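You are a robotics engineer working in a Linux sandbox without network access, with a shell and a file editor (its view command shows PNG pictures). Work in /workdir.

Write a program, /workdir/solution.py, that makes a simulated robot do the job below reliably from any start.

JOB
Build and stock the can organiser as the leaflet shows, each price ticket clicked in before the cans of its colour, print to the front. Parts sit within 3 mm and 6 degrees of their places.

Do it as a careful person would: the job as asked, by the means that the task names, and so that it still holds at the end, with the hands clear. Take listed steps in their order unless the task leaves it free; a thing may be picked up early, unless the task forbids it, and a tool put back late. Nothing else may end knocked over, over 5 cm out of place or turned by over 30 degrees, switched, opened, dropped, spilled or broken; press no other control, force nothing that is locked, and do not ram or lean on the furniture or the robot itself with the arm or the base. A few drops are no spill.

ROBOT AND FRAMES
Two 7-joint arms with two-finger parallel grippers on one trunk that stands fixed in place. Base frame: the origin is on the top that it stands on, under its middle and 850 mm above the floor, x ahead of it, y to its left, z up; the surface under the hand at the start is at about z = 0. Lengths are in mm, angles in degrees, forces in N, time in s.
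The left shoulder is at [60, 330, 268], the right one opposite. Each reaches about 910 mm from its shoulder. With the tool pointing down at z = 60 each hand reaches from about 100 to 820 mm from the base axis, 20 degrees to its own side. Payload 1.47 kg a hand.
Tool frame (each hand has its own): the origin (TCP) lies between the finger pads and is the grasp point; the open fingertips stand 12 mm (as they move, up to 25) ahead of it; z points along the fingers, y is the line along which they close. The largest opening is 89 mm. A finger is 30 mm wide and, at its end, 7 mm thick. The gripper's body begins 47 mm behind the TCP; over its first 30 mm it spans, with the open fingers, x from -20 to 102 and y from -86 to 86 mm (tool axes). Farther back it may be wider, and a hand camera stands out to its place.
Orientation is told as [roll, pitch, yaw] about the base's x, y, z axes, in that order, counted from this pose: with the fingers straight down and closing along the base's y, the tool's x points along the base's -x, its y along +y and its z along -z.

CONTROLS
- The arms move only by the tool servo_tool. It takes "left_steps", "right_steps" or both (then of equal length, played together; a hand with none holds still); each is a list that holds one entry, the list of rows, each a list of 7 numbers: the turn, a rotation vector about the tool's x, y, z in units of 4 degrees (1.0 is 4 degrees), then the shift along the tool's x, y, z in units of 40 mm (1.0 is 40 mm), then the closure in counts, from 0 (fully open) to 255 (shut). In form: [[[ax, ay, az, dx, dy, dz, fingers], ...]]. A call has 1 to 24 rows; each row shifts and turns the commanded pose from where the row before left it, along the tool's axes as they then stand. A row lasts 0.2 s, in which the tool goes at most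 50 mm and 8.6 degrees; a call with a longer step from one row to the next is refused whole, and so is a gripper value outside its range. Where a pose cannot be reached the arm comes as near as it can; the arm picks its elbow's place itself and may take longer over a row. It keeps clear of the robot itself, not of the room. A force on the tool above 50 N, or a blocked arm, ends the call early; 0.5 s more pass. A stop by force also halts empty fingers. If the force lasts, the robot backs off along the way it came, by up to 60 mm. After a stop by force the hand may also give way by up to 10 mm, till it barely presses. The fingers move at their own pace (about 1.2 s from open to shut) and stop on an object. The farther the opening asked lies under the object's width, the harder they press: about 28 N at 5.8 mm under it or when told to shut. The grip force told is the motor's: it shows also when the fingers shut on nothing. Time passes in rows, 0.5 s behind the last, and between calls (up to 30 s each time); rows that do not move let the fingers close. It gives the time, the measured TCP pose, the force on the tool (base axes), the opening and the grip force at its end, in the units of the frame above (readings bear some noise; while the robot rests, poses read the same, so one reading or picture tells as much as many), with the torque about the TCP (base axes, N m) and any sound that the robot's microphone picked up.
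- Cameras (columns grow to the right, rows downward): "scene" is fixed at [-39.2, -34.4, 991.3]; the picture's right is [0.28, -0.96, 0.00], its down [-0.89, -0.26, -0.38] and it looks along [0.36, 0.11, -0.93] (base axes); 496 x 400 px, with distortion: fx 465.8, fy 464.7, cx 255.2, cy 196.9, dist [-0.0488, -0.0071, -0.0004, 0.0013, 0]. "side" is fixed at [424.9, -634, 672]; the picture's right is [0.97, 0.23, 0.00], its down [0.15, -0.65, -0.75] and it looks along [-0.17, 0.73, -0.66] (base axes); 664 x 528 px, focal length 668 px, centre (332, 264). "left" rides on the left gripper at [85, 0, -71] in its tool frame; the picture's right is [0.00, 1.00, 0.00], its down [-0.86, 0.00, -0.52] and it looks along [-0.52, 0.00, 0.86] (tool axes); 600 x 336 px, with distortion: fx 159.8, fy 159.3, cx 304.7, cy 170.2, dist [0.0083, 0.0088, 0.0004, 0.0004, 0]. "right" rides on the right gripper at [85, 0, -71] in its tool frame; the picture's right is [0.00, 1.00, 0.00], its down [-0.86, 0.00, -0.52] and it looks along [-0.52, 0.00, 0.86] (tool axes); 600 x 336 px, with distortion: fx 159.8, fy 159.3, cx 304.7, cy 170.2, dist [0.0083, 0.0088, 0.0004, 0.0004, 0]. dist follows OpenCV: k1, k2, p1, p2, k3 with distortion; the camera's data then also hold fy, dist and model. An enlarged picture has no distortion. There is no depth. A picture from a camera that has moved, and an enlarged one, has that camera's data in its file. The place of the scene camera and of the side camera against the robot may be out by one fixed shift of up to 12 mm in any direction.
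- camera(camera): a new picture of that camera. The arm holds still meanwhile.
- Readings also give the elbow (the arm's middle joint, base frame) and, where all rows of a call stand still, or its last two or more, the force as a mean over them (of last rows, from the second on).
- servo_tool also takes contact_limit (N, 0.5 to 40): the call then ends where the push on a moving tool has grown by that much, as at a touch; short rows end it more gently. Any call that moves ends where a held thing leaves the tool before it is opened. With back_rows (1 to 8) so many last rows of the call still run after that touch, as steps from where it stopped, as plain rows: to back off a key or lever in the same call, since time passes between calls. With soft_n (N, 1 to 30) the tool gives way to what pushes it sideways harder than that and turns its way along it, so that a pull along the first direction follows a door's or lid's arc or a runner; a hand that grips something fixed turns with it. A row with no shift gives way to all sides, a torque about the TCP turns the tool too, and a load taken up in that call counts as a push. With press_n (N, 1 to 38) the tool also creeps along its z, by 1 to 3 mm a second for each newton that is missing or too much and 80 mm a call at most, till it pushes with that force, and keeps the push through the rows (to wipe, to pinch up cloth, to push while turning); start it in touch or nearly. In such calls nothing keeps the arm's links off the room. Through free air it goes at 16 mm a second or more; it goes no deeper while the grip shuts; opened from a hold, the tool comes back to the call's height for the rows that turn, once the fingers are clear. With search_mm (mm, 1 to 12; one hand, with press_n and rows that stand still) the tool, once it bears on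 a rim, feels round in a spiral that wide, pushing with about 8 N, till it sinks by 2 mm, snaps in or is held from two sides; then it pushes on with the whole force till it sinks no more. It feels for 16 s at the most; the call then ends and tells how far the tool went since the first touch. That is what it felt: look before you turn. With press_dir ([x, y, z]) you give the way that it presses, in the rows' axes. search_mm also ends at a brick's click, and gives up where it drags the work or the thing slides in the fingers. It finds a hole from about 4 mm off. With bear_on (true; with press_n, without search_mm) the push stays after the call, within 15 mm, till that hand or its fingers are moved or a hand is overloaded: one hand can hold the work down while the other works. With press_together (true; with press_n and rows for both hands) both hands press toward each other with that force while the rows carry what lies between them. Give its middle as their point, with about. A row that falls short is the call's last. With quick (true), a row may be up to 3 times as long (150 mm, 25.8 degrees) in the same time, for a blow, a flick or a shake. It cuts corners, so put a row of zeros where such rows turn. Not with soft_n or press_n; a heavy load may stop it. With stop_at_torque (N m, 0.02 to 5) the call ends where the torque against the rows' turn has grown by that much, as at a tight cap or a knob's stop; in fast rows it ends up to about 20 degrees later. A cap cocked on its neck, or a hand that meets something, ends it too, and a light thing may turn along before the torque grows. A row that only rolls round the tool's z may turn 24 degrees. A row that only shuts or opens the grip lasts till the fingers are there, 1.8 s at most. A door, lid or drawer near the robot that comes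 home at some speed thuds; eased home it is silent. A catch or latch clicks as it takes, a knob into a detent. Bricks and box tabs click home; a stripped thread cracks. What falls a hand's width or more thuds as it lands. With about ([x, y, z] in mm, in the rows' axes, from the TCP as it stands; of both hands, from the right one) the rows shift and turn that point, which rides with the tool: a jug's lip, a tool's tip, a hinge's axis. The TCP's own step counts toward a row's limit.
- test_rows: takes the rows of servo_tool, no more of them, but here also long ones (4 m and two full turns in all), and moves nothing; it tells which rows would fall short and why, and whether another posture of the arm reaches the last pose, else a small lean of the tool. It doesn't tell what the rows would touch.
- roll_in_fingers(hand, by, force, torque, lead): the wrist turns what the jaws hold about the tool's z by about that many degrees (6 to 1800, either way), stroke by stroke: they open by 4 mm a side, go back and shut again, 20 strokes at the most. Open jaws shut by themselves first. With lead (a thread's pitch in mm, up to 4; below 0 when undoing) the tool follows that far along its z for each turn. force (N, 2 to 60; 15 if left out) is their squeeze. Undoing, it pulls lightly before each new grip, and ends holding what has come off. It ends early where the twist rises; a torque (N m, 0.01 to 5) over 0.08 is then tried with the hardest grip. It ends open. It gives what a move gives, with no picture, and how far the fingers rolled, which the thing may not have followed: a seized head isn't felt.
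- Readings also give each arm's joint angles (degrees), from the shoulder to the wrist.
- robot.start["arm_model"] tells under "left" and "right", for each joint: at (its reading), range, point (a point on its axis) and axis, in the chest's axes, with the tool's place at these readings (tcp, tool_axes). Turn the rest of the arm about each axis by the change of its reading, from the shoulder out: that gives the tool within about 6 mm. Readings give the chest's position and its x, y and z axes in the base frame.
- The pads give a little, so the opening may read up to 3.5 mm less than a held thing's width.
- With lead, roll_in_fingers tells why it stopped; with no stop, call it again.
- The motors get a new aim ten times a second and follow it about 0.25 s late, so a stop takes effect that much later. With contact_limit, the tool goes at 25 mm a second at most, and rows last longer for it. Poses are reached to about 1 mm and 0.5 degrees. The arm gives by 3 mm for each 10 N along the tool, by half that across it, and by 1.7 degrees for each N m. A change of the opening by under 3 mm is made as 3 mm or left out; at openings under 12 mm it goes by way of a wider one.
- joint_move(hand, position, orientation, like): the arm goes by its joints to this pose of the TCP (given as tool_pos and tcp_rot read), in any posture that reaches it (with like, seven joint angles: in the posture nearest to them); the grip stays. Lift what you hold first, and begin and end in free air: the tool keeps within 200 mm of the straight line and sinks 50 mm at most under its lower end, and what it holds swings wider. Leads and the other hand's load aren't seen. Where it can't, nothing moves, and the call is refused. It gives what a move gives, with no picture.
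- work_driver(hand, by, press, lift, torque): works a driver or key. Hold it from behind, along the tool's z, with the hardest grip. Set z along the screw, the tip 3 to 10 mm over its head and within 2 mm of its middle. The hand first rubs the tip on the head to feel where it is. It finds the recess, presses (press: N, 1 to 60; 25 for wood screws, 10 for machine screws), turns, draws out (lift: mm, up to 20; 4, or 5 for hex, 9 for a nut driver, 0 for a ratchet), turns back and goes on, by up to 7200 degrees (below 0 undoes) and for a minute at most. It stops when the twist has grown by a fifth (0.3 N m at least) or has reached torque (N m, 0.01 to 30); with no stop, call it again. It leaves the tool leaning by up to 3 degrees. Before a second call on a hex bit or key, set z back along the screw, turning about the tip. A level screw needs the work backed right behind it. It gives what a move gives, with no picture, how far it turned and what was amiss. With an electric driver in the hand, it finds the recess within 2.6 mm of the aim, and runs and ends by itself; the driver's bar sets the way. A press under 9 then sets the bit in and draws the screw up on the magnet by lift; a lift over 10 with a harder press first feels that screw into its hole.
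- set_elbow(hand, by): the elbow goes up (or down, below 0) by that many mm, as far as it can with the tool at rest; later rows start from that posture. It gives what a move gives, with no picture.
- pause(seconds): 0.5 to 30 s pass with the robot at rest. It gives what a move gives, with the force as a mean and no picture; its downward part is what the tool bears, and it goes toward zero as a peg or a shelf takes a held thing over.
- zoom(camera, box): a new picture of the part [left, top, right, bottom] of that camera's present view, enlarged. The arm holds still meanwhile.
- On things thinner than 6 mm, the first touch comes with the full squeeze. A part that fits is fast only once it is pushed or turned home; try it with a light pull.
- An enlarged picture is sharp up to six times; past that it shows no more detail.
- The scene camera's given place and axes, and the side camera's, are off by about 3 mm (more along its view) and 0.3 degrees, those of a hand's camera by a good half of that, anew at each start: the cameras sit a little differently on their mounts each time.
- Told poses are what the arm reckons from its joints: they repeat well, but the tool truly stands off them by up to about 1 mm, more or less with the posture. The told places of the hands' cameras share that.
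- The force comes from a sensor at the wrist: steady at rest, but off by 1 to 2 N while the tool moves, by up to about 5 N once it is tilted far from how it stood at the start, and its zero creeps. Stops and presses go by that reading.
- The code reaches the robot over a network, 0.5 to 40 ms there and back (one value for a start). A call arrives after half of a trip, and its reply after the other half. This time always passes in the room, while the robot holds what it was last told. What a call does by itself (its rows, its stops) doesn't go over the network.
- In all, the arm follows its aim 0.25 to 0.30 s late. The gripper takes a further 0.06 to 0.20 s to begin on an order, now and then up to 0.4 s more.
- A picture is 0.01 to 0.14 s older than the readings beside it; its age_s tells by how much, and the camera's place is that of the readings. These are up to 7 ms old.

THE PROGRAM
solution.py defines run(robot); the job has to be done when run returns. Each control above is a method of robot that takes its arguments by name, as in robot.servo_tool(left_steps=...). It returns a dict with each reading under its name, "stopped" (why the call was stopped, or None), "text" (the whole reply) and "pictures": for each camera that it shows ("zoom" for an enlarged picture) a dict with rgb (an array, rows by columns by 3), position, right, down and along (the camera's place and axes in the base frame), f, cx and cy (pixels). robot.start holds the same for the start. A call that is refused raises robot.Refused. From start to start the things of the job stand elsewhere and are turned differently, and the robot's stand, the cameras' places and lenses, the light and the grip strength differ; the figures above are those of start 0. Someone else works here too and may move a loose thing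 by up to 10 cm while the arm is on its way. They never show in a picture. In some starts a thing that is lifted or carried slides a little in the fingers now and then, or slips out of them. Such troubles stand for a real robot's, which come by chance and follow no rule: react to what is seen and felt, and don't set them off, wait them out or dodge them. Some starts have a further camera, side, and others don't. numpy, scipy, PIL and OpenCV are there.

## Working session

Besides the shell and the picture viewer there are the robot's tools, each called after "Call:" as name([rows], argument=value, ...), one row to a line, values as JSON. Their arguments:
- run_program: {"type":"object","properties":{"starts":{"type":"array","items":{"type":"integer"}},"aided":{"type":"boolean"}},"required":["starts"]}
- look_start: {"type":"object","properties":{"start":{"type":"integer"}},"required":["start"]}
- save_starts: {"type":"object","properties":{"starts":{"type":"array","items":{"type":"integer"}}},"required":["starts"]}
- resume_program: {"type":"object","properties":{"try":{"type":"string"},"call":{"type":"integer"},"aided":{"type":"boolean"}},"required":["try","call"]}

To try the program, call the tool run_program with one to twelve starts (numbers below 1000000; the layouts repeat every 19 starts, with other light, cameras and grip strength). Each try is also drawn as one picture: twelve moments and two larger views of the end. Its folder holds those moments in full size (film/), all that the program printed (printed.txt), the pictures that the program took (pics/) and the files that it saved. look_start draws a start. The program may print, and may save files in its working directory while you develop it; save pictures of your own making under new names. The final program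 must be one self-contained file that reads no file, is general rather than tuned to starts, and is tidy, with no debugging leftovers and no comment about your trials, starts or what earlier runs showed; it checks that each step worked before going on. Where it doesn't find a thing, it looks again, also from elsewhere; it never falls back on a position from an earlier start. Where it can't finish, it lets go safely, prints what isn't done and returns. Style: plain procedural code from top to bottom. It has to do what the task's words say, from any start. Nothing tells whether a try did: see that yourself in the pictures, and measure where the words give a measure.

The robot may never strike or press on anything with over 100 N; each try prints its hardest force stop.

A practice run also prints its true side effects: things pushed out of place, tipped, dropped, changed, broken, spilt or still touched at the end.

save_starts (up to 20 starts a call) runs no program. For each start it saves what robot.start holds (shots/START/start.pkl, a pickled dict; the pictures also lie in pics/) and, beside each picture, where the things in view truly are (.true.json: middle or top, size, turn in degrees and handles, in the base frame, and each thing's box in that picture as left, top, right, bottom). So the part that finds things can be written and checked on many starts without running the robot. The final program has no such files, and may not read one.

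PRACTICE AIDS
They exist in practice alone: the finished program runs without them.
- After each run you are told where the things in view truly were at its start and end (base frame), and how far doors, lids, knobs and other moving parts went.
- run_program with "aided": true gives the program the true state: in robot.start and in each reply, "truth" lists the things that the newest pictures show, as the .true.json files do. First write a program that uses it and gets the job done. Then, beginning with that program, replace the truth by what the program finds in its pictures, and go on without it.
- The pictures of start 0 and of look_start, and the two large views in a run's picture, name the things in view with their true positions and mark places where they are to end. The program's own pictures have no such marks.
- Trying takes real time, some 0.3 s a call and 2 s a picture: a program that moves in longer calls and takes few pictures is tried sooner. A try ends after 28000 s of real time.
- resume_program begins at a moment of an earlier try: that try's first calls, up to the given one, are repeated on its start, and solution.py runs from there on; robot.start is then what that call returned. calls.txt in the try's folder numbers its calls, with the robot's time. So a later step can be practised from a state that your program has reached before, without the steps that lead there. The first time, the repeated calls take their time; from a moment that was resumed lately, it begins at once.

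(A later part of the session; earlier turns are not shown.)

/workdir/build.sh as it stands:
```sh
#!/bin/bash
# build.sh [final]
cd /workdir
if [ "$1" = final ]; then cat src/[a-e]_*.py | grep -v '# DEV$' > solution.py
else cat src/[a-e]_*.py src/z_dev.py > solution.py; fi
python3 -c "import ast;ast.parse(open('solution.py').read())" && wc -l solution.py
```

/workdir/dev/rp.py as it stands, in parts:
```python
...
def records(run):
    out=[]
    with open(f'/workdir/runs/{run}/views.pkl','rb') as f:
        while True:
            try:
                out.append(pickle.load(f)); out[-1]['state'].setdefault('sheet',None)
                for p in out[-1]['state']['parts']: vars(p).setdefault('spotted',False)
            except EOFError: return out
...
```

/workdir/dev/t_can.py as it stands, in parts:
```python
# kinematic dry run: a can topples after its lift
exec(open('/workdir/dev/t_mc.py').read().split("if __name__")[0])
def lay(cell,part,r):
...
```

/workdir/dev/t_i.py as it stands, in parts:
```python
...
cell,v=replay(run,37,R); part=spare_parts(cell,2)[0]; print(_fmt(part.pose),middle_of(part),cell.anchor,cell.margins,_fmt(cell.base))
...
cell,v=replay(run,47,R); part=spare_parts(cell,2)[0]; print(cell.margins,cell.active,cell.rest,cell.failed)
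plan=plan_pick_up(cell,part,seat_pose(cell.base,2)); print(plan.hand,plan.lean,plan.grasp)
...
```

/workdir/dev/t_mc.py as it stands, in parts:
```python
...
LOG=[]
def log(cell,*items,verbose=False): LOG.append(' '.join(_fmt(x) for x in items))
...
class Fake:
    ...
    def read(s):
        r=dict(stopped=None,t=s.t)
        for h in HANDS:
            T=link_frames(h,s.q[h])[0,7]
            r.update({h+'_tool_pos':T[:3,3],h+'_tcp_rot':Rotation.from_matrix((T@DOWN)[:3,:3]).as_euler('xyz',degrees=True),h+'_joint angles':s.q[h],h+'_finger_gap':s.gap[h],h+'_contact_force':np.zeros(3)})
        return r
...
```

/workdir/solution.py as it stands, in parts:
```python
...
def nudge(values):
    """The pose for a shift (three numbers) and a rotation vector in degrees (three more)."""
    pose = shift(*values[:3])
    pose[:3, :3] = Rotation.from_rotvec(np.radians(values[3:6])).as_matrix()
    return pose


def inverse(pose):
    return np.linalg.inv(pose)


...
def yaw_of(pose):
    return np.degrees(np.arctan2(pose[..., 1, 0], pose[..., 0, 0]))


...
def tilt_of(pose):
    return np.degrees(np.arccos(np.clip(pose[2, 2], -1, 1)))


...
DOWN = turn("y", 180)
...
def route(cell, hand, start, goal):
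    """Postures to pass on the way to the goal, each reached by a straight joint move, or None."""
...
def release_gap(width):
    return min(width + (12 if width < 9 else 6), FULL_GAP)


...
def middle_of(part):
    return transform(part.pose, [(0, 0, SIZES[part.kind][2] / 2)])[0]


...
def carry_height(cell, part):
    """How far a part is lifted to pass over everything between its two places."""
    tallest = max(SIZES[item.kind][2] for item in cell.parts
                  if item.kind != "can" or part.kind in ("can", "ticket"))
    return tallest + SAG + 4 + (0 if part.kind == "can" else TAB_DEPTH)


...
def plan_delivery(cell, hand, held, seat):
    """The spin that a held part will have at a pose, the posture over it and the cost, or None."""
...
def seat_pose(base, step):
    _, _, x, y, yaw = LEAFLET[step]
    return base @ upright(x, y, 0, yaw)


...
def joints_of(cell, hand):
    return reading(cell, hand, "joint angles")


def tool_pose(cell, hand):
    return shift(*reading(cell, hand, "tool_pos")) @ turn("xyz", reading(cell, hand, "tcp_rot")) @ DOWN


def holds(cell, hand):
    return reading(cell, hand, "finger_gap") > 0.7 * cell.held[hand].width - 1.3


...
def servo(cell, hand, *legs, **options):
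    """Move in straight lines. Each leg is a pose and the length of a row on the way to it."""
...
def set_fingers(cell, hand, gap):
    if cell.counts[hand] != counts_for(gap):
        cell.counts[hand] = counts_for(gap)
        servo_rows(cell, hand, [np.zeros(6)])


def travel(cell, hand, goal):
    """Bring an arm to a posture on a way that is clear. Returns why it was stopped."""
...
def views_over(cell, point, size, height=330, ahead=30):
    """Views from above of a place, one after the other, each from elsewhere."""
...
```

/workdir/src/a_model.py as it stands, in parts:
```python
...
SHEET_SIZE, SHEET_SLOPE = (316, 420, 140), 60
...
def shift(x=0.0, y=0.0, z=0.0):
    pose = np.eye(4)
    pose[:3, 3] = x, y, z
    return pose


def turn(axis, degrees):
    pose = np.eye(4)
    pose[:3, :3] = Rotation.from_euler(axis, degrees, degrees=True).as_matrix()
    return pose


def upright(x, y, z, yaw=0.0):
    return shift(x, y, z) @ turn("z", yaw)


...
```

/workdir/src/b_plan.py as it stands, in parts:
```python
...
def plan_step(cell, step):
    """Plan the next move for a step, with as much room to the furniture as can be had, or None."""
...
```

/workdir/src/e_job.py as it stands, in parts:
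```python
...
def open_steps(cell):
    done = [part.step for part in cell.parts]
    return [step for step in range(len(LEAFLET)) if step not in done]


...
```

View /workdir/v/a.png

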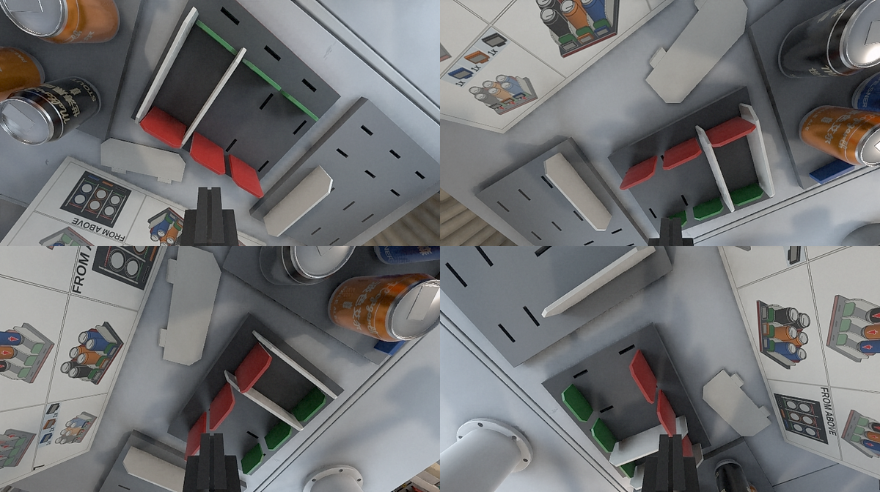

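```bash
cd /workdir && cat > /tmp/t1.py <<'EOF'
import dev.rp as rp
from dev.rp import *
run='042_start386'; R=records(run); cell=SimpleNamespace(**R[-1]['state'])
cell.sheet=upright(*(cell.anchor+(178.5,-235.5,5)),-0.9)@turn("y", -SHEET_SLOPE) @ shift(SHEET_SIZE[0] / 2)
print(open_steps(cell))
t=time.time(); plan=plan_step(cell,open_steps(cell)[0]); print(plan and (plan.hand,plan.lean,plan.cost,cell.margins),time.time()-t, cell.base[:3,3],cell.anchor)
EOF
export OMP_NUM_THREADS=1 OPENBLAS_NUM_THREADS=1; python3 - < /tmp/t1.py | cut -c1-220; cat dev/t_mc.py
```

```text
[9, 10, 11, 12, 13, 14, 15, 16, 17, 18]
('left', ('fallen', np.float64(34.99999999999998), 1, np.int64(55), np.float64(5.181169274906381), 2), np.float64(66.68160822259438), (15, 22)) 0.19388437271118164 [329.93 259.92  18.  ] [361.44 514.66   0.  ]
# kinematic dry run of the job logic on random layouts: t_mc.py first last
import sys,glob,pickle,time,traceback
import numpy as np
exec(''.join(open(f).read() for f in sorted(glob.glob('/workdir/src/[a-e]_*.py'))))
_d=open('/workdir/src/z_dev.py').read(); exec(_d[:_d.index('def log(')])
LOG=[]
def log(cell,*items,verbose=False): LOG.append(' '.join(_fmt(x) for x in items))
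def truth(*a): return ''
START=pickle.load(open('/workdir/shots/0/start.pkl','rb'))
PATH={h:[] for h in HANDS}
def nearest(cell):
    out=[min(gaps(furniture_blocks(cell),*link_balls(h,link_frames(h,np.array(PATH[h])),(k,))).min() for h in HANDS) for k in range(1,6)]
    for h in HANDS: PATH[h].clear()
    return 'near '+' '.join('%.0f'%g for g in out)
class Fake:
    class Refused(Exception): pass
    def __init__(s):
        s.q={h:np.array(START[h+'_joint angles'],float) for h in HANDS}; s.gap={h:88.7 for h in HANDS}; s.t=0; s.min={h:0 for h in HANDS}
        s.start={**START,**s.read()}
    def read(s):
        r=dict(stopped=None,t=s.t)
        for h in HANDS:
            T=link_frames(h,s.q[h])[0,7]
            r.update({h+'_tool_pos':T[:3,3],h+'_tcp_rot':Rotation.from_matrix((T@DOWN)[:3,:3]).as_euler('xyz',degrees=True),h+'_joint angles':s.q[h],h+'_finger_gap':s.gap[h],h+'_contact_force':np.zeros(3)})
        return r
    def joint_move(s,hand,position,orientation,like):
        PATH[hand]+=list(np.linspace(s.q[hand],like,12)); s.t+=np.abs(s.q[hand]-like).max()/45+.5; s.q[hand]=np.array(like); return s.read()
    def pause(s,seconds): return s.read()
    def servo_tool(s,left_steps=None,right_steps=None,**k):
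        h='left' if left_steps else 'right'; T=link_frames(h,s.q[h])[0,7]
        for row in (left_steps or right_steps)[0]:
            T=T@nudge([*np.multiply(row[3:6],40),*np.multiply(row[:3],4)]); s.t+=.2
            s.q[h]=np.clip(follow(h,[s.q[h]],T,3)[0][0],JOINT_LOW,JOINT_HIGH)
            PATH[h].append(s.q[h]); g=FULL_GAP-row[6]*GAP_PER_COUNT
            if g>s.min[h]: s.min[h]=0
            s.gap[h]=max(g,s.min[h])
        s.t+=.5
        return s.read()
def shut_on(cell,hand,width):
    cell.robot.min[hand]=width; set_fingers(cell,hand,0); return True
def insert(cell,hand,seat,click):
    return come_down(cell,hand,seat@inverse(cell.held[hand].in_hand),36,0) is not None
def see_part(cell,part):
    if part.step is not None and part.kind=='can' and not hasattr(part,'y0'): part.y0=round(float(wrapped(yaw_of(part.pose)-yaw_of(cell.base))))
    if part.step is not None: part.pose=seat_pose(cell.base,part.step)@shift(*RNG.normal(0,0.75 if part.kind=='can' else .3,2))@turn('z',RNG.normal(0,.3))
    return True
def see_base(cell): return True
def look(*a): return SimpleNamespace(calibrated=True)
def fit_base(cell,view,pose,*a): return pose,1
def camera_correction(*a): return np.eye(4)
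def measure_part(view,part): return part.pose
def make(seed):
    cell,S=make0(seed); add_carriers(cell); return cell,S
def add_carriers(cell):
    T=np.array([p.pose for p in cell.parts if p.kind=='ticket'])
    cell.carriers={'rack':upright(*cell.anchor,yaw_of([p.pose for p in cell.parts if p.kind=='divider'][0])),'tray':upright(*np.median(T[:,:2,3],0),0,np.median(yaw_of(T))+90)@shift(100)}
def make0(seed):
    global RNG
    r=RNG=np.random.default_rng(seed); cell=new_cell(Fake())
    if seed>=1900:
        k,anchor,base,parts=pickle.load(open('/workdir/v/layouts.pkl','rb'))[seed%19]
        J=shift(*r.uniform(-6,6,2)); J2=shift(*r.uniform(-2,2,2))@J; a=shift(*anchor); J=J@a@turn('z',r.uniform(-.5,.5))@inverse(a)
        cell.anchor=transform(J,[anchor])[0]; cell.base=J2@base; cell.parts=[new_part(k,c,(J if k in PLATES else J2)@p) for k,c,p in parts]
        return cell,seed%19
    S=np.array([r.choice([0,0,50]),r.choice([0,50,100,150,200,200])])
    rack=upright(*(S+(308,307)+r.uniform(-1,1,2)*(15,12)),16,r.uniform(-5,5))
    cell.anchor=rack[:3,3]*(1,1,0)
    cell.parts=[new_part(k,c,rack@upright(x,y,0,yaw)) for k,c,x,y,yaw in RACK_SLOTS]
    yaw=r.choice([0,0,0,90,-90,180])+r.uniform(-1,1)*r.choice([5,14])
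    cell.base=upright(*(S+(r.uniform(190,340),r.uniform(35,72))),18,yaw)
    tray=upright(*(S+(300,-207)+r.uniform(-1,1,2)*(12,8)),16,r.uniform(-5,5))
    for c,x,y in (('black',-20,-72),('black',80,72),('orange',-20,72),('orange',80,0),('blue',-20,0),('blue',80,-72)):
        j=r.uniform(-17,17,2)*(r.random()<.3)*(y>0); j[1]=abs(j[1])
        cell.parts.append(new_part('can',c,tray@upright(x+j[0],y+j[1],0,r.uniform(-180,180))))
    for c,y in (('blue',72),('black',0),('orange',-72)): cell.parts.append(new_part('ticket',c,tray@upright(-100,y,0,-90)))
    return cell,S
if __name__=='__main__':
  for seed in (range(int(sys.argv[1]),int(sys.argv[2])) if len(sys.argv)==3 else [int(sys.argv[1])]):
    cell,S=make(seed); LOG.clear(); t0=time.time(); b0=cell.base; res='ok'
    try:
        raised = cell.aim["right"].copy(); raised[[0, 2], 3] = 380, 370; servo(cell,'right',(raised,45))
        cell.rest={h:rest_posture(cell,h) for h in HANDS}
        calibrate(cell,'right'); n=len(list(islice(views_over(cell,cell.anchor+(-10,-514,66),(270,270,0)),2))); calibrate(cell,'left')
        if n<2 or len(cell.corrections)<2: res='SURVEY %d %s'%(n,list(cell.corrections))
        do_job(cell)
        for p in cell.parts:
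            if p.kind=='tall stop':
                p.pose=seat_pose(cell.base,p.step)@turn('x',-5)
                if not push_upright(cell,p): LOG.append('NO PUSH %d %s'%(p.step,np.allclose(p.pose,seat_pose(cell.base,p.step))))
    except RuntimeError as e: res='FAIL %s step %s'%(e,open_steps(cell)[:1])
    except Exception: res='CRASH '+traceback.format_exc()
    notes=[l[:40] for l in LOG if any(w in l for w in('NO ','SHORT','FAILED','HANDED','fallen'))]
    costs=[float(l.split('cost ')[1].split()[0]) for l in LOG if ' cost ' in l]
    print(seed,res,nearest(cell),'slid %.0f'%(cell.base[0,3]-b0[0,3]),'x%d'%sum('slid (' in l for l in LOG),'maxcost %.0f'%max(costs or [0]),'tight',sum('TIGHT' in l for l in LOG),'stopovers',sum(' cost ' in l and l.endswith('>') for l in LOG),'t %.0f cpu %.0f'%(cell.robot.t,time.time()-t0),[p.y0 for p in cell.parts if getattr(p,'y0',0)],notes[:4],flush=True)
    if len(sys.argv)==2: print('\n'.join(l for l in LOG if not any(w in l for w in('reached','let go','check','load'))))
```

```bash
cd /workdir && sed -i 's/^def see_base(cell): return True/def see_base(cell): return True\ndef see_slot(cell,kind,slot): return slot/' dev/t_mc.py && python3 - <<'EOF'
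s=open('/workdir/dev/t_mc.py').read()
s=s.replace("        for p in cell.parts:\n            if p.kind=='tall stop':","        for h,_ in islice(views_over(cell,cell.anchor+(70,-270,0),(500,600,0)),1): LOG.append('NO sheet %s %.0f'%(h,yaw_of(tool_pose(cell,h)@DOWN)))\n        for p in cell.parts:\n            if p.kind=='tall stop':")
open('/workdir/dev/t_mc.py','w').write(s)
EOF
cat > dev/x_drop7.py <<'EOF'


_deliver = deliver
_todo = {}
def _drop(cell, step, mode, stopover):
    rng = _todo["rng"]; hand = cell.active; held = cell.held[hand]; part = held.part
    h = 0
    if mode != "lift":
        plan = plan_delivery(cell, hand, held, seat_pose(cell.base, step) if stopover is None else stopover)
        if not plan: return
        way = route(cell, hand, joints_of(cell, hand), plan.posture)
        if way is None: return
        h = rng.uniform(0.1, 0.9) if mode == "transit" else 1
        pts = np.array([joints_of(cell, hand)] + way)
        travel(cell, hand, np.array([np.interp(h * (len(pts) - 1), range(len(pts)), pts[:, k]) for k in range(7)]))
    over = cell.aim[hand]
    if mode != "transit":
        servo(cell, hand, (shift(z=-rng.uniform(0, carry_height(cell, part) - 16)) @ over, 30))
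    low = cell.aim[hand]
    at = shift(*middle_of(part)); a = rng.uniform(0, 2 * np.pi); size = rng.uniform(3, 15) if mode == "transit" else rng.uniform(0, 2)
    servo(cell, hand, (at @ nudge([0, 0, 0, size * np.cos(a), size * np.sin(a), 0]) @ inverse(at) @ low, 30))
    log(cell, "FORCED DROP", mode, h, middle_of(part), tilt_of(part.pose))
    set_fingers(cell, hand, release_gap(held.width))
    servo(cell, hand, (over, 30))
    set_fingers(cell, hand, 0)


def deliver(cell, step, stopover, fallen):
    mode = None if fallen else _todo.pop(step, None)
    if mode and holds(cell, cell.active):
        _drop(cell, step, mode, stopover)
    return _deliver(cell, step, stopover, fallen)


_survey = survey
def survey(cell):
    _survey(cell)
    rng = _todo["rng"] = np.random.default_rng(int(abs(cell.corrections["left"][0, 3]) * 1000))
    for step in (rng.integers(16, 18), 18):
        _todo[int(step)] = str(rng.choice(["lift", "descent", "transit", "transit"]))
EOF
export OMP_NUM_THREADS=1 OPENBLAS_NUM_THREADS=1; ./build.sh; (python3 dev/t_mc.py 1900 1910 > /tmp/a.txt & python3 dev/t_mc.py 1910 1919 > /tmp/b.txt; wait); cat /tmp/a.txt /tmp/b.txt | cut -c1-220; cat dev/x_drop7.py >> solution.py
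```

```text
2595 solution.py
1900 ok near 60 60 32 56 46 slid 0 x0 maxcost 25 tight 1 stopovers 2 t 492 cpu 42 [] ['NO sheet left 30']
1901 ok near 60 60 25 56 46 slid 0 x0 maxcost 28 tight 1 stopovers 1 t 481 cpu 26 [] ['NO sheet left 30']
1902 ok near 60 60 25 52 43 slid 0 x0 maxcost 16 tight 1 stopovers 1 t 491 cpu 25 [] ['NO sheet left 30']
1903 ok near 60 60 60 60 37 slid 46 x1 maxcost 23 tight 0 stopovers 0 t 424 cpu 13 [] ['NO sheet left 30']
1904 ok near 60 60 60 58 38 slid 71 x1 maxcost 20 tight 0 stopovers 0 t 425 cpu 14 [] ['NO sheet left 30']
1905 ok near 60 60 48 56 59 slid 0 x0 maxcost 16 tight 0 stopovers 0 t 446 cpu 16 [] ['NO sheet left 30']
1906 ok near 60 60 60 58 36 slid 26 x1 maxcost 15 tight 0 stopovers 0 t 414 cpu 11 [] ['NO sheet left 30']
1907 ok near 60 60 48 60 39 slid 0 x0 maxcost 20 tight 0 stopovers 0 t 446 cpu 14 [] ['NO sheet left 30']
1908 ok near 60 60 60 60 37 slid 97 x2 maxcost 16 tight 0 stopovers 0 t 444 cpu 14 [] ['NO sheet left 30', 'NO PUSH 1 False']
1909 ok near 60 32 28 19 17 slid 0 x0 maxcost 32 tight 1 stopovers 0 t 446 cpu 40 [] ['NO sheet left 30']
1910 ok near 60 60 60 53 45 slid 26 x1 maxcost 20 tight 0 stopovers 0 t 423 cpu 11 [] ['NO sheet left 30']
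1911 ok near 60 60 42 55 43 slid 0 x0 maxcost 17 tight 0 stopovers 0 t 427 cpu 10 [] ['NO sheet left 30']
1912 ok near 60 60 50 55 57 slid -26 x1 maxcost 16 tight 0 stopovers 0 t 459 cpu 19 [] ['NO sheet left 30']
1913 ok near 60 30 43 58 42 slid 0 x0 maxcost 22 tight 0 stopovers 0 t 465 cpu 21 [] ['NO sheet left 30']
1914 ok near 60 60 47 60 40 slid 0 x0 maxcost 21 tight 0 stopovers 0 t 456 cpu 16 [] ['NO sheet left 30']
1915 ok near 60 60 60 55 42 slid 0 x0 maxcost 15 tight 0 stopovers 0 t 392 cpu 11 [] ['NO sheet left 30']
1916 ok near 60 60 60 58 39 slid 0 x0 maxcost 20 tight 0 stopovers 0 t 453 cpu 19 [] ['NO sheet left 30']
1917 ok near 60 60 60 59 43 slid 46 x1 maxcost 18 tight 0 stopovers 0 t 426 cpu 13 [] ['NO sheet left 30']
1918 ok near 60 60 31 58 56 slid 0 x0 maxcost 26 tight 0 stopovers 1 t 493 cpu 25 [] ['NO sheet left 30']
```

Call:
run_program(starts=[100,101,102,103,105,106,107,108,109,110,111,112])

```text
start 100: the program ran to its end; ended at 1259 s after 802 calls; force stops 0; side effects: none; picture: runs/043_start100/film.png
truly, at the start (base frame, mm): organiser base middle [240.0, 96.0, 9.0], turned -84.0 degrees; lane divider middle [409.0, 444.0, 39.0], turned -3.0 degrees; lane divider middle [406.0, 388.0, 39.0], turned -3.0 degrees; lane divider middle [403.0, 332.0, 39.0], turned -3.0 degrees; lane divider middle [400.0, 276.0, 39.0], turned -3.0 degrees; low stop middle [259.0, 440.0, 31.0], turned -93.0 degrees; low stop middle [255.0, 368.0, 31.0], turned -93.0 degrees; low stop middle [251.0, 296.0, 31.0], turned -93.0 degrees; tall stop middle [304.0, 438.0, 49.0], turned -93.0 degrees; tall stop middle [300.0, 366.0, 49.0], turned -93.0 degrees; tall stop middle [296.0, 294.0, 49.0], turned -93.0 degrees;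 stout can middle [330.0, -229.0, 72.0], turned 0.0 degrees; stout can middle [430.0, -85.0, 72.0], turned -25.0 degrees; pale ale can middle [330.0, -85.0, 72.0], turned 25.0 degrees; pale ale can middle [430.0, -157.0, 72.0], turned 0.0 degrees; pilsner can middle [330.0, -157.0, 72.0], turned 50.0 degrees
truly, at the end (base frame, mm): organiser base middle [240.0, 96.0, 9.0], turned -84.0 degrees; lane divider middle [259.0, -2.0, 41.0], turned -174.0 degrees; lane divider middle [252.0, 64.0, 41.0], turned -174.0 degrees; lane divider middle [245.0, 130.0, 41.0], turned -174.0 degrees; lane divider middle [238.0, 195.0, 41.0], turned 6.0 degrees; low stop middle [194.0, 24.0, 33.0], turned -84.0 degrees; low stop middle [187.0, 91.0, 33.0], turned -84.0 degrees; low stop middle [180.0, 156.0, 33.0], turned -84.0 degrees; tall stop middle [302.0, 102.0, 51.0], turned -84.0 degrees; tall stop middle [309.0, 36.0, 51.0], turned -84.0 degrees; tall stop middle [295.0, 168.0, 51.0], turned -84.0 degrees; stout can middle [266.0, 164.0, 74.0], turned 5.0 degrees; stout can middle [210.0, 159.0, 74.0], turned -177.0 degrees; pale ale can middle [217.0, 93.0, 74.0], turned 6.0 degrees; pale ale can middle [272.0, 98.0, 74.0], turned 8.0 degrees; pilsner can middle [225.0, 27.0, 74.0], turned 6.0 degrees
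The organiser is built and stocked.

start 101: the program ran to its end; ended at 907 s after 616 calls; force stops 0; side effects: none; picture: runs/043_start101/film.png
truly, at the start (base frame, mm): organiser base middle [330.0, 260.0, 9.0], turned -94.0 degrees; lane divider middle [416.0, 600.0, 39.0], turned -3.0 degrees; lane divider middle [413.0, 544.0, 39.0], turned -3.0 degrees; lane divider middle [410.0, 488.0, 39.0], turned -3.0 degrees; lane divider middle [407.0, 432.0, 39.0], turned -3.0 degrees; low stop middle [266.0, 596.0, 31.0], turned -93.0 degrees; low stop middle [262.0, 524.0, 31.0], turned -93.0 degrees; low stop middle [258.0, 452.0, 31.0], turned -93.0 degrees; tall stop middle [311.0, 594.0, 49.0], turned -93.0 degrees; tall stop middle [307.0, 522.0, 49.0], turned -93.0 degrees; tall stop middle [303.0, 450.0, 49.0], turned -93.0 degrees; stout can middle [329.0, -74.0, 72.0], turned 3.0 degrees; stout can middle [420.0, 75.0, 72.0], turned -22.0 degrees; pale ale can middle [320.0, 69.0, 72.0], turned 28.0 degrees; pale ale can middle [424.0, 4.0, 72.0], turned 3.0 degrees; pilsner can middle [324.0, -2.0, 72.0], turned 53.0 degrees
truly, at the end (base frame, mm): organiser base middle [330.0, 260.0, 9.0], turned -94.0 degrees; lane divider middle [331.0, 160.0, 41.0], turned -4.0 degrees; lane divider middle [336.0, 226.0, 41.0], turned 176.0 degrees; lane divider middle [340.0, 292.0, 41.0], turned -4.0 degrees; lane divider middle [346.0, 358.0, 41.0], turned -4.0 degrees; low stop middle [271.0, 198.0, 33.0], turned -94.0 degrees; low stop middle [276.0, 263.0, 33.0], turned -94.0 degrees; low stop middle [281.0, 329.0, 33.0], turned -94.0 degrees; tall stop middle [392.0, 255.0, 51.0], turned -94.0 degrees; tall stop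 middle [387.0, 189.0, 51.0], turned -94.0 degrees; tall stop middle [396.0, 321.0, 51.0], turned -94.0 degrees; stout can middle [366.0, 323.0, 74.0], turned -3.0 degrees; stout can middle [311.0, 327.0, 74.0], turned 106.0 degrees; pale ale can middle [306.0, 261.0, 74.0], turned -5.0 degrees; pale ale can middle [362.0, 257.0, 74.0], turned -4.0 degrees; pilsner can middle [303.0, 195.0, 74.0], turned -4.0 degrees
The organiser is built and stocked.

start 102: the program ran to its end; ended at 1318 s after 870 calls; force stops 2, the hardest at 58 N; side effects: none; picture: runs/043_start102/film.png
truly, at the start (base frame, mm): organiser base middle [316.0, 103.0, 9.0], turned -87.0 degrees; lane divider middle [358.0, 447.0, 39.0], turned 2.0 degrees; lane divider middle [360.0, 391.0, 39.0], turned 2.0 degrees; lane divider middle [362.0, 335.0, 39.0], turned 2.0 degrees; lane divider middle [365.0, 279.0, 39.0], turned 2.0 degrees; low stop middle [208.0, 429.0, 31.0], turned -88.0 degrees; low stop middle [211.0, 357.0, 31.0], turned -88.0 degrees; low stop middle [214.0, 285.0, 31.0], turned -88.0 degrees; tall stop middle [253.0, 431.0, 49.0], turned -88.0 degrees; tall stop middle [256.0, 359.0, 49.0], turned -88.0 degrees; tall stop middle [259.0, 287.0, 49.0], turned -88.0 degrees; stout can middle [280.0, -229.0, 72.0], turned 0.0 degrees; stout can middle [370.0, -77.0, 72.0], turned 81.0 degrees; pale ale can middle [272.0, -69.0, 72.0], turned -31.0 degrees; pale ale can middle [380.0, -157.0, 72.0], turned 0.0 degrees; pilsner can middle [280.0, -157.0, 72.0], turned 50.0 degrees
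truly, at the end (base frame, mm): organiser base middle [342.0, 103.0, 9.0], turned -88.0 degrees; lane divider middle [353.0, 4.0, 41.0], turned -178.0 degrees; lane divider middle [351.0, 70.0, 41.0], turned 2.0 degrees; lane divider middle [348.0, 136.0, 41.0], turned -178.0 degrees; lane divider middle [347.0, 202.0, 41.0], turned 2.0 degrees; low stop middle [291.0, 35.0, 33.0], turned 92.0 degrees; low stop middle [288.0, 101.0, 33.0], turned -88.0 degrees; low stop middle [286.0, 166.0, 33.0], turned -88.0 degrees; tall stop middle [404.0, 105.0, 51.0], turned -88.0 degrees; tall stop middle [406.0, 39.0, 51.0], turned -88.0 degrees; tall stop middle [402.0, 171.0, 51.0], turned -88.0 degrees; stout can middle [371.0, 171.0, 74.0], turned 3.0 degrees; stout can middle [317.0, 168.0, 74.0], turned 1.0 degrees; pale ale can middle [319.0, 102.0, 74.0], turned 1.0 degrees; pale ale can middle [374.0, 105.0, 74.0], turned 1.0 degrees; pilsner can middle [321.0, 36.0, 74.0], turned 1.0 degrees
The organiser is built and stocked.

start 103: the program ran to its end; ended at 791 s after 592 calls; force stops 0; side effects: none; picture: runs/043_start103/film.png
truly, at the start (base frame, mm): organiser base middle [256.0, 259.0, 9.0], turned -87.0 degrees; lane divider middle [355.0, 591.0, 39.0], turned 0.0 degrees; lane divider middle [355.0, 535.0, 39.0], turned 0.0 degrees; lane divider middle [355.0, 479.0, 39.0], turned 0.0 degrees; lane divider middle [355.0, 423.0, 39.0], turned 0.0 degrees; low stop middle [205.0, 579.0, 31.0], turned -90.0 degrees; low stop middle [205.0, 507.0, 31.0], turned -90.0 degrees; low stop middle [205.0, 435.0, 31.0], turned -90.0 degrees; tall stop middle [250.0, 579.0, 49.0], turned -90.0 degrees; tall stop middle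 [250.0, 507.0, 49.0], turned -90.0 degrees; tall stop middle [250.0, 435.0, 49.0], turned -90.0 degrees; stout can middle [280.0, -79.0, 72.0], turned 0.0 degrees; stout can middle [380.0, 65.0, 72.0], turned -25.0 degrees; pale ale can middle [267.0, 82.0, 72.0], turned -157.0 degrees; pale ale can middle [380.0, -7.0, 72.0], turned 0.0 degrees; pilsner can middle [280.0, -7.0, 72.0], turned 50.0 degrees
truly, at the end (base frame, mm): organiser base middle [325.0, 259.0, 9.0], turned -88.0 degrees; lane divider middle [336.0, 160.0, 41.0], turned 2.0 degrees; lane divider middle [334.0, 226.0, 41.0], turned -178.0 degrees; lane divider middle [332.0, 292.0, 41.0], turned -178.0 degrees; lane divider middle [330.0, 358.0, 41.0], turned 2.0 degrees; low stop middle [273.0, 192.0, 33.0], turned -88.0 degrees; low stop middle [270.0, 257.0, 33.0], turned -88.0 degrees; low stop middle [269.0, 323.0, 33.0], turned -88.0 degrees; tall stop middle [387.0, 261.0, 51.0], turned -88.0 degrees; tall stop middle [389.0, 195.0, 51.0], turned -88.0 degrees; tall stop middle [385.0, 326.0, 51.0], turned -88.0 degrees; stout can middle [355.0, 327.0, 74.0], turned 1.0 degrees; stout can middle [299.0, 324.0, 74.0], turned 2.0 degrees; pale ale can middle [300.0, 257.0, 74.0], turned 3.0 degrees; pale ale can middle [356.0, 260.0, 74.0], turned 0.0 degrees; pilsner can middle [304.0, 192.0, 74.0], turned 0.0 degrees
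The organiser is built and stocked.

start 105: the program ran to its end; ended at 769 s after 560 calls; force stops 0; side effects: none; picture: runs/043_start105/film.png
truly, at the start (base frame, mm): organiser base middle [292.0, 208.0, 9.0], turned -93.0 degrees; lane divider middle [355.0, 541.0, 39.0], turned 0.0 degrees; lane divider middle [355.0, 485.0, 39.0], turned 0.0 degrees; lane divider middle [355.0, 429.0, 39.0], turned 0.0 degrees; lane divider middle [355.0, 373.0, 39.0], turned 0.0 degrees; low stop middle [205.0, 529.0, 31.0], turned -90.0 degrees; low stop middle [205.0, 457.0, 31.0], turned -90.0 degrees; low stop middle [205.0, 385.0, 31.0], turned -90.0 degrees; tall stop middle [250.0, 529.0, 49.0], turned -90.0 degrees; tall stop middle [250.0, 457.0, 49.0], turned -90.0 degrees; tall stop middle [250.0, 385.0, 49.0], turned -90.0 degrees; stout can middle [292.0, -123.0, 72.0], turned 2.0 degrees; stout can middle [387.0, 25.0, 72.0], turned -23.0 degrees; pale ale can middle [287.0, 21.0, 72.0], turned 27.0 degrees; pale ale can middle [389.0, -47.0, 72.0], turned 2.0 degrees; pilsner can middle [290.0, -51.0, 72.0], turned 52.0 degrees
truly, at the end (base frame, mm): organiser base middle [312.0, 208.0, 9.0], turned -93.0 degrees; lane divider middle [315.0, 109.0, 41.0], turned 177.0 degrees; lane divider middle [318.0, 175.0, 41.0], turned 177.0 degrees; lane divider middle [321.0, 241.0, 41.0], turned 178.0 degrees; lane divider middle [324.0, 307.0, 41.0], turned -2.0 degrees; low stop middle [255.0, 145.0, 33.0], turned -93.0 degrees; low stop middle [258.0, 211.0, 33.0], turned 87.0 degrees; low stop middle [261.0, 276.0, 33.0], turned 87.0 degrees; tall stop middle [374.0, 206.0, 51.0], turned -93.0 degrees; tall stop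 middle [371.0, 140.0, 51.0], turned -93.0 degrees; tall stop middle [377.0, 271.0, 51.0], turned -92.0 degrees; stout can middle [347.0, 273.0, 74.0], turned -1.0 degrees; stout can middle [292.0, 275.0, 74.0], turned -1.0 degrees; pale ale can middle [289.0, 209.0, 74.0], turned -2.0 degrees; pale ale can middle [344.0, 207.0, 74.0], turned -2.0 degrees; pilsner can middle [286.0, 144.0, 74.0], turned 0.0 degrees
The organiser is built and stocked.

start 106: the program ran to its end; ended at 1001 s after 675 calls; force stops 0; side effects: none; picture: runs/043_start106/film.png
truly, at the start (base frame, mm): organiser base middle [326.0, 107.0, 9.0], turned -93.0 degrees; lane divider middle [390.0, 439.0, 39.0], turned -1.0 degrees; lane divider middle [389.0, 383.0, 39.0], turned -1.0 degrees; lane divider middle [388.0, 327.0, 39.0], turned -1.0 degrees; lane divider middle [386.0, 271.0, 39.0], turned -1.0 degrees; low stop middle [240.0, 431.0, 31.0], turned -91.0 degrees; low stop middle [238.0, 359.0, 31.0], turned -91.0 degrees; low stop middle [237.0, 287.0, 31.0], turned -91.0 degrees; tall stop middle [285.0, 430.0, 49.0], turned -91.0 degrees; tall stop middle [283.0, 358.0, 49.0], turned -91.0 degrees; tall stop middle [282.0, 286.0, 49.0], turned -91.0 degrees; stout can middle [330.0, -226.0, 72.0], turned -1.0 degrees; stout can middle [434.0, -85.0, 72.0], turned -26.0 degrees; pale ale can middle [334.0, -82.0, 72.0], turned 24.0 degrees; pale ale can middle [432.0, -157.0, 72.0], turned -1.0 degrees; pilsner can middle [332.0, -154.0, 72.0], turned 49.0 degrees
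truly, at the end (base frame, mm): organiser base middle [326.0, 107.0, 9.0], turned -94.0 degrees; lane divider middle [329.0, 8.0, 41.0], turned -4.0 degrees; lane divider middle [333.0, 73.0, 41.0], turned -3.0 degrees; lane divider middle [337.0, 139.0, 41.0], turned -3.0 degrees; lane divider middle [341.0, 205.0, 41.0], turned -3.0 degrees; low stop middle [269.0, 44.0, 33.0], turned 87.0 degrees; low stop middle [273.0, 110.0, 33.0], turned -93.0 degrees; low stop middle [277.0, 176.0, 33.0], turned -93.0 degrees; tall stop middle [389.0, 103.0, 51.0], turned -93.0 degrees; tall stop middle [385.0, 37.0, 51.0], turned -93.0 degrees; tall stop middle [393.0, 168.0, 51.0], turned -94.0 degrees; stout can middle [363.0, 171.0, 74.0], turned -3.0 degrees; stout can middle [307.0, 175.0, 74.0], turned -4.0 degrees; pale ale can middle [303.0, 108.0, 74.0], turned -3.0 degrees; pale ale can middle [359.0, 106.0, 74.0], turned -2.0 degrees; pilsner can middle [300.0, 43.0, 74.0], turned -6.0 degrees
The organiser is built and stocked.

start 107: the program ran to its end; ended at 776 s after 565 calls; force stops 0; side effects: none; picture: runs/043_start107/film.png
truly, at the start (base frame, mm): organiser base middle [322.0, 221.0, 9.0], turned 3.0 degrees; lane divider middle [349.0, 548.0, 39.0], turned 0.0 degrees; lane divider middle [349.0, 492.0, 39.0], turned 0.0 degrees; lane divider middle [349.0, 436.0, 39.0], turned 0.0 degrees; lane divider middle [349.0, 380.0, 39.0], turned 0.0 degrees; low stop middle [199.0, 536.0, 31.0], turned -90.0 degrees; low stop middle [199.0, 464.0, 31.0], turned -90.0 degrees; low stop middle [199.0, 392.0, 31.0], turned -90.0 degrees; tall stop middle [244.0, 536.0, 49.0], turned -90.0 degrees; tall stop middle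 [244.0, 464.0, 49.0], turned -90.0 degrees; tall stop middle [244.0, 392.0, 49.0], turned -90.0 degrees; stout can middle [280.0, -129.0, 72.0], turned 0.0 degrees; stout can middle [373.0, 30.0, 72.0], turned -72.0 degrees; pale ale can middle [280.0, 15.0, 72.0], turned 25.0 degrees; pale ale can middle [380.0, -57.0, 72.0], turned 0.0 degrees; pilsner can middle [280.0, -57.0, 72.0], turned 50.0 degrees
truly, at the end (base frame, mm): organiser base middle [302.0, 224.0, 9.0], turned 5.0 degrees; lane divider middle [400.0, 241.0, 41.0], turned -85.0 degrees; lane divider middle [334.0, 236.0, 41.0], turned -85.0 degrees; lane divider middle [268.0, 230.0, 41.0], turned -85.0 degrees; lane divider middle [203.0, 224.0, 41.0], turned -85.0 degrees; low stop middle [373.0, 177.0, 33.0], turned -175.0 degrees; low stop middle [307.0, 171.0, 33.0], turned -175.0 degrees; low stop middle [242.0, 165.0, 33.0], turned -175.0 degrees; tall stop middle [296.0, 286.0, 51.0], turned -175.0 degrees; tall stop middle [363.0, 292.0, 51.0], turned -175.0 degrees; tall stop middle [231.0, 280.0, 51.0], turned -175.0 degrees; stout can middle [234.0, 250.0, 74.0], turned 94.0 degrees; stout can middle [239.0, 195.0, 74.0], turned 97.0 degrees; pale ale can middle [305.0, 201.0, 74.0], turned 97.0 degrees; pale ale can middle [300.0, 256.0, 74.0], turned 96.0 degrees; pilsner can middle [371.0, 207.0, 74.0], turned 92.0 degrees
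The organiser is built and stocked.

start 108: the program ran to its end; ended at 1586 s after 944 calls; force stops 0; side effects: none; picture: runs/043_start108/film.png
truly, at the start (base frame, mm): organiser base middle [254.0, 233.0, 9.0], turned 8.0 degrees; lane divider middle [355.0, 591.0, 39.0], turned 0.0 degrees; lane divider middle [355.0, 535.0, 39.0], turned 0.0 degrees; lane divider middle [355.0, 479.0, 39.0], turned 0.0 degrees; lane divider middle [355.0, 423.0, 39.0], turned 0.0 degrees; low stop middle [205.0, 579.0, 31.0], turned -90.0 degrees; low stop middle [205.0, 507.0, 31.0], turned -90.0 degrees; low stop middle [205.0, 435.0, 31.0], turned -90.0 degrees; tall stop middle [250.0, 579.0, 49.0], turned -90.0 degrees; tall stop middle [250.0, 507.0, 49.0], turned -90.0 degrees; tall stop middle [250.0, 435.0, 49.0], turned -90.0 degrees; stout can middle [280.0, -79.0, 72.0], turned 0.0 degrees; stout can middle [380.0, 65.0, 72.0], turned -25.0 degrees; pale ale can middle [280.0, 65.0, 72.0], turned 25.0 degrees; pale ale can middle [380.0, -7.0, 72.0], turned 0.0 degrees; pilsner can middle [280.0, -7.0, 72.0], turned 50.0 degrees
truly, at the end (base frame, mm): organiser base middle [254.0, 233.0, 9.0], turned 8.0 degrees; lane divider middle [351.0, 253.0, 41.0], turned -82.0 degrees; lane divider middle [286.0, 245.0, 41.0], turned -82.0 degrees; lane divider middle [220.0, 237.0, 41.0], turned -83.0 degrees; lane divider middle [155.0, 228.0, 41.0], turned 97.0 degrees; low stop middle [327.0, 188.0, 33.0], turned -172.0 degrees; low stop middle [261.0, 179.0, 33.0], turned -172.0 degrees; low stop middle [196.0, 170.0, 33.0], turned -172.0 degrees; tall stop middle [246.0, 294.0, 51.0], turned 8.0 degrees; tall stop middle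 [311.0, 303.0, 51.0], turned -172.0 degrees; tall stop middle [180.0, 285.0, 51.0], turned -173.0 degrees; stout can middle [185.0, 255.0, 74.0], turned 97.0 degrees; stout can middle [192.0, 200.0, 74.0], turned 96.0 degrees; pale ale can middle [258.0, 209.0, 74.0], turned 99.0 degrees; pale ale can middle [251.0, 263.0, 74.0], turned 96.0 degrees; pilsner can middle [323.0, 218.0, 74.0], turned 95.0 degrees
Stopped: the ticket could not be put in
Not in place: blue ticket, orange ticket, black ticket

start 109: the program ran to its end; ended at 975 s after 633 calls; force stops 0; side effects: none; picture: runs/043_start109/film.png
truly, at the start (base frame, mm): organiser base middle [334.0, 101.0, 9.0], turned -91.0 degrees; lane divider middle [355.0, 441.0, 39.0], turned 0.0 degrees; lane divider middle [355.0, 385.0, 39.0], turned 0.0 degrees; lane divider middle [355.0, 329.0, 39.0], turned 0.0 degrees; lane divider middle [355.0, 273.0, 39.0], turned 0.0 degrees; low stop middle [205.0, 429.0, 31.0], turned -90.0 degrees; low stop middle [205.0, 357.0, 31.0], turned -90.0 degrees; low stop middle [205.0, 285.0, 31.0], turned -90.0 degrees; tall stop middle [250.0, 429.0, 49.0], turned -90.0 degrees; tall stop middle [250.0, 357.0, 49.0], turned -90.0 degrees; tall stop middle [250.0, 285.0, 49.0], turned -90.0 degrees; stout can middle [280.0, -229.0, 72.0], turned 0.0 degrees; stout can middle [397.0, -86.0, 72.0], turned -103.0 degrees; pale ale can middle [290.0, -68.0, 72.0], turned -82.0 degrees; pale ale can middle [380.0, -157.0, 72.0], turned 0.0 degrees; pilsner can middle [280.0, -157.0, 72.0], turned 50.0 degrees
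truly, at the end (base frame, mm): organiser base middle [334.0, 101.0, 9.0], turned -91.0 degrees; lane divider middle [341.0, 3.0, 41.0], turned 0.0 degrees; lane divider middle [342.0, 68.0, 41.0], turned 180.0 degrees; lane divider middle [343.0, 134.0, 41.0], turned 180.0 degrees; lane divider middle [343.0, 200.0, 41.0], turned 0.0 degrees; low stop middle [280.0, 36.0, 33.0], turned 89.0 degrees; low stop middle [280.0, 102.0, 33.0], turned -91.0 degrees; low stop middle [281.0, 168.0, 33.0], turned -91.0 degrees; tall stop middle [396.0, 101.0, 51.0], turned -91.0 degrees; tall stop middle [396.0, 34.0, 51.0], turned -91.0 degrees; tall stop middle [397.0, 167.0, 51.0], turned -90.0 degrees; stout can middle [367.0, 166.0, 74.0], turned -1.0 degrees; stout can middle [311.0, 168.0, 74.0], turned 0.0 degrees; pale ale can middle [311.0, 102.0, 74.0], turned -1.0 degrees; pale ale can middle [365.0, 101.0, 74.0], turned 2.0 degrees; pilsner can middle [365.0, 35.0, 74.0], turned -1.0 degrees
Stopped: no hand can bring a black ticket to its place
Not in place: black ticket

start 110: the program ran to its end; ended at 735 s after 506 calls; force stops 0; side effects: none; picture: runs/043_start110/film.png
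truly, at the start (base frame, mm): organiser base middle [357.0, 263.0, 9.0], turned -91.0 degrees; lane divider middle [396.0, 597.0, 39.0], turned 1.0 degrees; lane divider middle [397.0, 541.0, 39.0], turned 1.0 degrees; lane divider middle [399.0, 485.0, 39.0], turned 1.0 degrees; lane divider middle [400.0, 429.0, 39.0], turned 1.0 degrees; low stop middle [246.0, 582.0, 31.0], turned -89.0 degrees; low stop middle [248.0, 510.0, 31.0], turned -89.0 degrees; low stop middle [250.0, 438.0, 31.0], turned -89.0 degrees; tall stop middle [291.0, 583.0, 49.0], turned -89.0 degrees; tall stop middle [293.0, 511.0, 49.0], turned -89.0 degrees; tall stop middle [295.0, 439.0, 49.0], turned -89.0 degrees; stout can middle [324.0, -71.0, 72.0], turned -5.0 degrees; stout can middle [435.0, 64.0, 72.0], turned -30.0 degrees; pale ale can middle [335.0, 72.0, 72.0], turned 20.0 degrees; pale ale can middle [429.0, -7.0, 72.0], turned -5.0 degrees; pilsner can middle [330.0, 1.0, 72.0], turned 45.0 degrees
truly, at the end (base frame, mm): organiser base middle [357.0, 263.0, 9.0], turned -91.0 degrees; lane divider middle [363.0, 163.0, 41.0], turned -1.0 degrees; lane divider middle [364.0, 229.0, 41.0], turned -1.0 degrees; lane divider middle [366.0, 296.0, 41.0], turned -2.0 degrees; lane divider middle [367.0, 362.0, 41.0], turned -2.0 degrees; low stop middle [302.0, 198.0, 33.0], turned -91.0 degrees; low stop middle [303.0, 264.0, 33.0], turned -91.0 degrees; low stop middle [304.0, 330.0, 33.0], turned -91.0 degrees; tall stop middle [419.0, 261.0, 51.0], turned -91.0 degrees; tall stop middle [417.0, 195.0, 51.0], turned -91.0 degrees; tall stop middle [420.0, 327.0, 51.0], turned -91.0 degrees; stout can middle [391.0, 328.0, 74.0], turned -1.0 degrees; stout can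 middle [335.0, 330.0, 74.0], turned 0.0 degrees; pale ale can middle [333.0, 262.0, 74.0], turned 0.0 degrees; pale ale can middle [389.0, 262.0, 74.0], turned -1.0 degrees; pilsner can middle [332.0, 196.0, 74.0], turned -1.0 degrees
Stopped: no hand can bring a orange ticket to its place
Not in place: orange ticket, black ticket

start 111: the program ran to its end; ended at 717 s after 523 calls; force stops 0; side effects: none; picture: runs/043_start111/film.png
truly, at the start (base frame, mm): organiser base middle [265.0, 246.0, 9.0], turned -2.0 degrees; lane divider middle [355.0, 591.0, 39.0], turned 0.0 degrees; lane divider middle [355.0, 535.0, 39.0], turned 0.0 degrees; lane divider middle [355.0, 479.0, 39.0], turned 0.0 degrees; lane divider middle [355.0, 423.0, 39.0], turned 0.0 degrees; low stop middle [205.0, 579.0, 31.0], turned -90.0 degrees; low stop middle [205.0, 507.0, 31.0], turned -90.0 degrees; low stop middle [205.0, 435.0, 31.0], turned -90.0 degrees; tall stop middle [250.0, 579.0, 49.0], turned -90.0 degrees; tall stop middle [250.0, 507.0, 49.0], turned -90.0 degrees; tall stop middle [250.0, 435.0, 49.0], turned -90.0 degrees; stout can middle [280.0, -79.0, 72.0], turned 0.0 degrees; stout can middle [380.0, 65.0, 72.0], turned -25.0 degrees; pale ale can middle [280.0, 65.0, 72.0], turned 25.0 degrees; pale ale can middle [380.0, -7.0, 72.0], turned 0.0 degrees; pilsner can middle [280.0, -7.0, 72.0], turned 50.0 degrees
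truly, at the end (base frame, mm): organiser base middle [265.0, 246.0, 9.0], turned -2.0 degrees; lane divider middle [364.0, 250.0, 41.0], turned -92.0 degrees; lane divider middle [299.0, 253.0, 41.0], turned -92.0 degrees; lane divider middle [233.0, 255.0, 41.0], turned 88.0 degrees; lane divider middle [166.0, 257.0, 41.0], turned 88.0 degrees; low stop middle [330.0, 190.0, 33.0], turned 178.0 degrees; low stop middle [264.0, 192.0, 33.0], turned 179.0 degrees; low stop middle [198.0, 194.0, 33.0], turned 179.0 degrees; tall stop middle [267.0, 308.0, 51.0], turned 178.0 degrees; tall stop middle [333.0, 306.0, 51.0], turned 179.0 degrees; tall stop middle [201.0, 310.0, 51.0], turned 178.0 degrees; stout can middle [200.0, 280.0, 74.0], turned 91.0 degrees; stout can middle [198.0, 225.0, 74.0], turned 88.0 degrees; pale ale can middle [265.0, 222.0, 74.0], turned 88.0 degrees; pale ale can middle [267.0, 276.0, 74.0], turned 84.0 degrees; pilsner can middle [332.0, 220.0, 74.0], turned 86.0 degrees
The organiser is built and stocked.

start 112: the program ran to its end; ended at 1028 s after 692 calls; force stops 0; side effects: none; picture: runs/043_start112/film.png
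truly, at the start (base frame, mm): organiser base middle [286.0, 256.0, 9.0], turned -90.0 degrees; lane divider middle [355.0, 591.0, 39.0], turned 0.0 degrees; lane divider middle [355.0, 535.0, 39.0], turned 0.0 degrees; lane divider middle [355.0, 479.0, 39.0], turned 0.0 degrees; lane divider middle [355.0, 423.0, 39.0], turned 0.0 degrees; low stop middle [205.0, 579.0, 31.0], turned -90.0 degrees; low stop middle [205.0, 507.0, 31.0], turned -90.0 degrees; low stop middle [205.0, 435.0, 31.0], turned -90.0 degrees; tall stop middle [250.0, 579.0, 49.0], turned -90.0 degrees; tall stop middle [250.0, 507.0, 49.0], turned -90.0 degrees; tall stop middle [250.0, 435.0, 49.0], turned -90.0 degrees; stout can middle [273.0, -70.0, 72.0], turned -4.0 degrees; stout can middle [383.0, 67.0, 72.0], turned -29.0 degrees; pale ale can middle [283.0, 74.0, 72.0], turned 21.0 degrees; pale ale can middle [378.0, -5.0, 72.0], turned -4.0 degrees; pilsner can middle [278.0, 2.0, 72.0], turned 46.0 degrees
truly, at the end (base frame, mm): organiser base middle [330.0, 256.0, 9.0], turned -90.0 degrees; lane divider middle [337.0, 157.0, 41.0], turned 179.0 degrees; lane divider middle [338.0, 223.0, 41.0], turned -1.0 degrees; lane divider middle [338.0, 289.0, 41.0], turned -1.0 degrees; lane divider middle [340.0, 355.0, 41.0], turned -1.0 degrees; low stop middle [276.0, 191.0, 33.0], turned -90.0 degrees; low stop middle [277.0, 257.0, 33.0], turned 90.0 degrees; low stop middle [277.0, 322.0, 33.0], turned 90.0 degrees; tall stop middle [393.0, 256.0, 51.0], turned -90.0 degrees; tall stop middle [392.0, 190.0, 51.0], turned -90.0 degrees; tall stop middle [393.0, 321.0, 51.0], turned -90.0 degrees; stout can middle [363.0, 321.0, 74.0], turned 1.0 degrees; stout can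 middle [308.0, 322.0, 74.0], turned -7.0 degrees; pale ale can middle [307.0, 256.0, 74.0], turned 0.0 degrees; pale ale can middle [362.0, 256.0, 74.0], turned 1.0 degrees; pilsner can middle [307.0, 191.0, 74.0], turned 0.0 degrees
The organiser is built and stocked.
```

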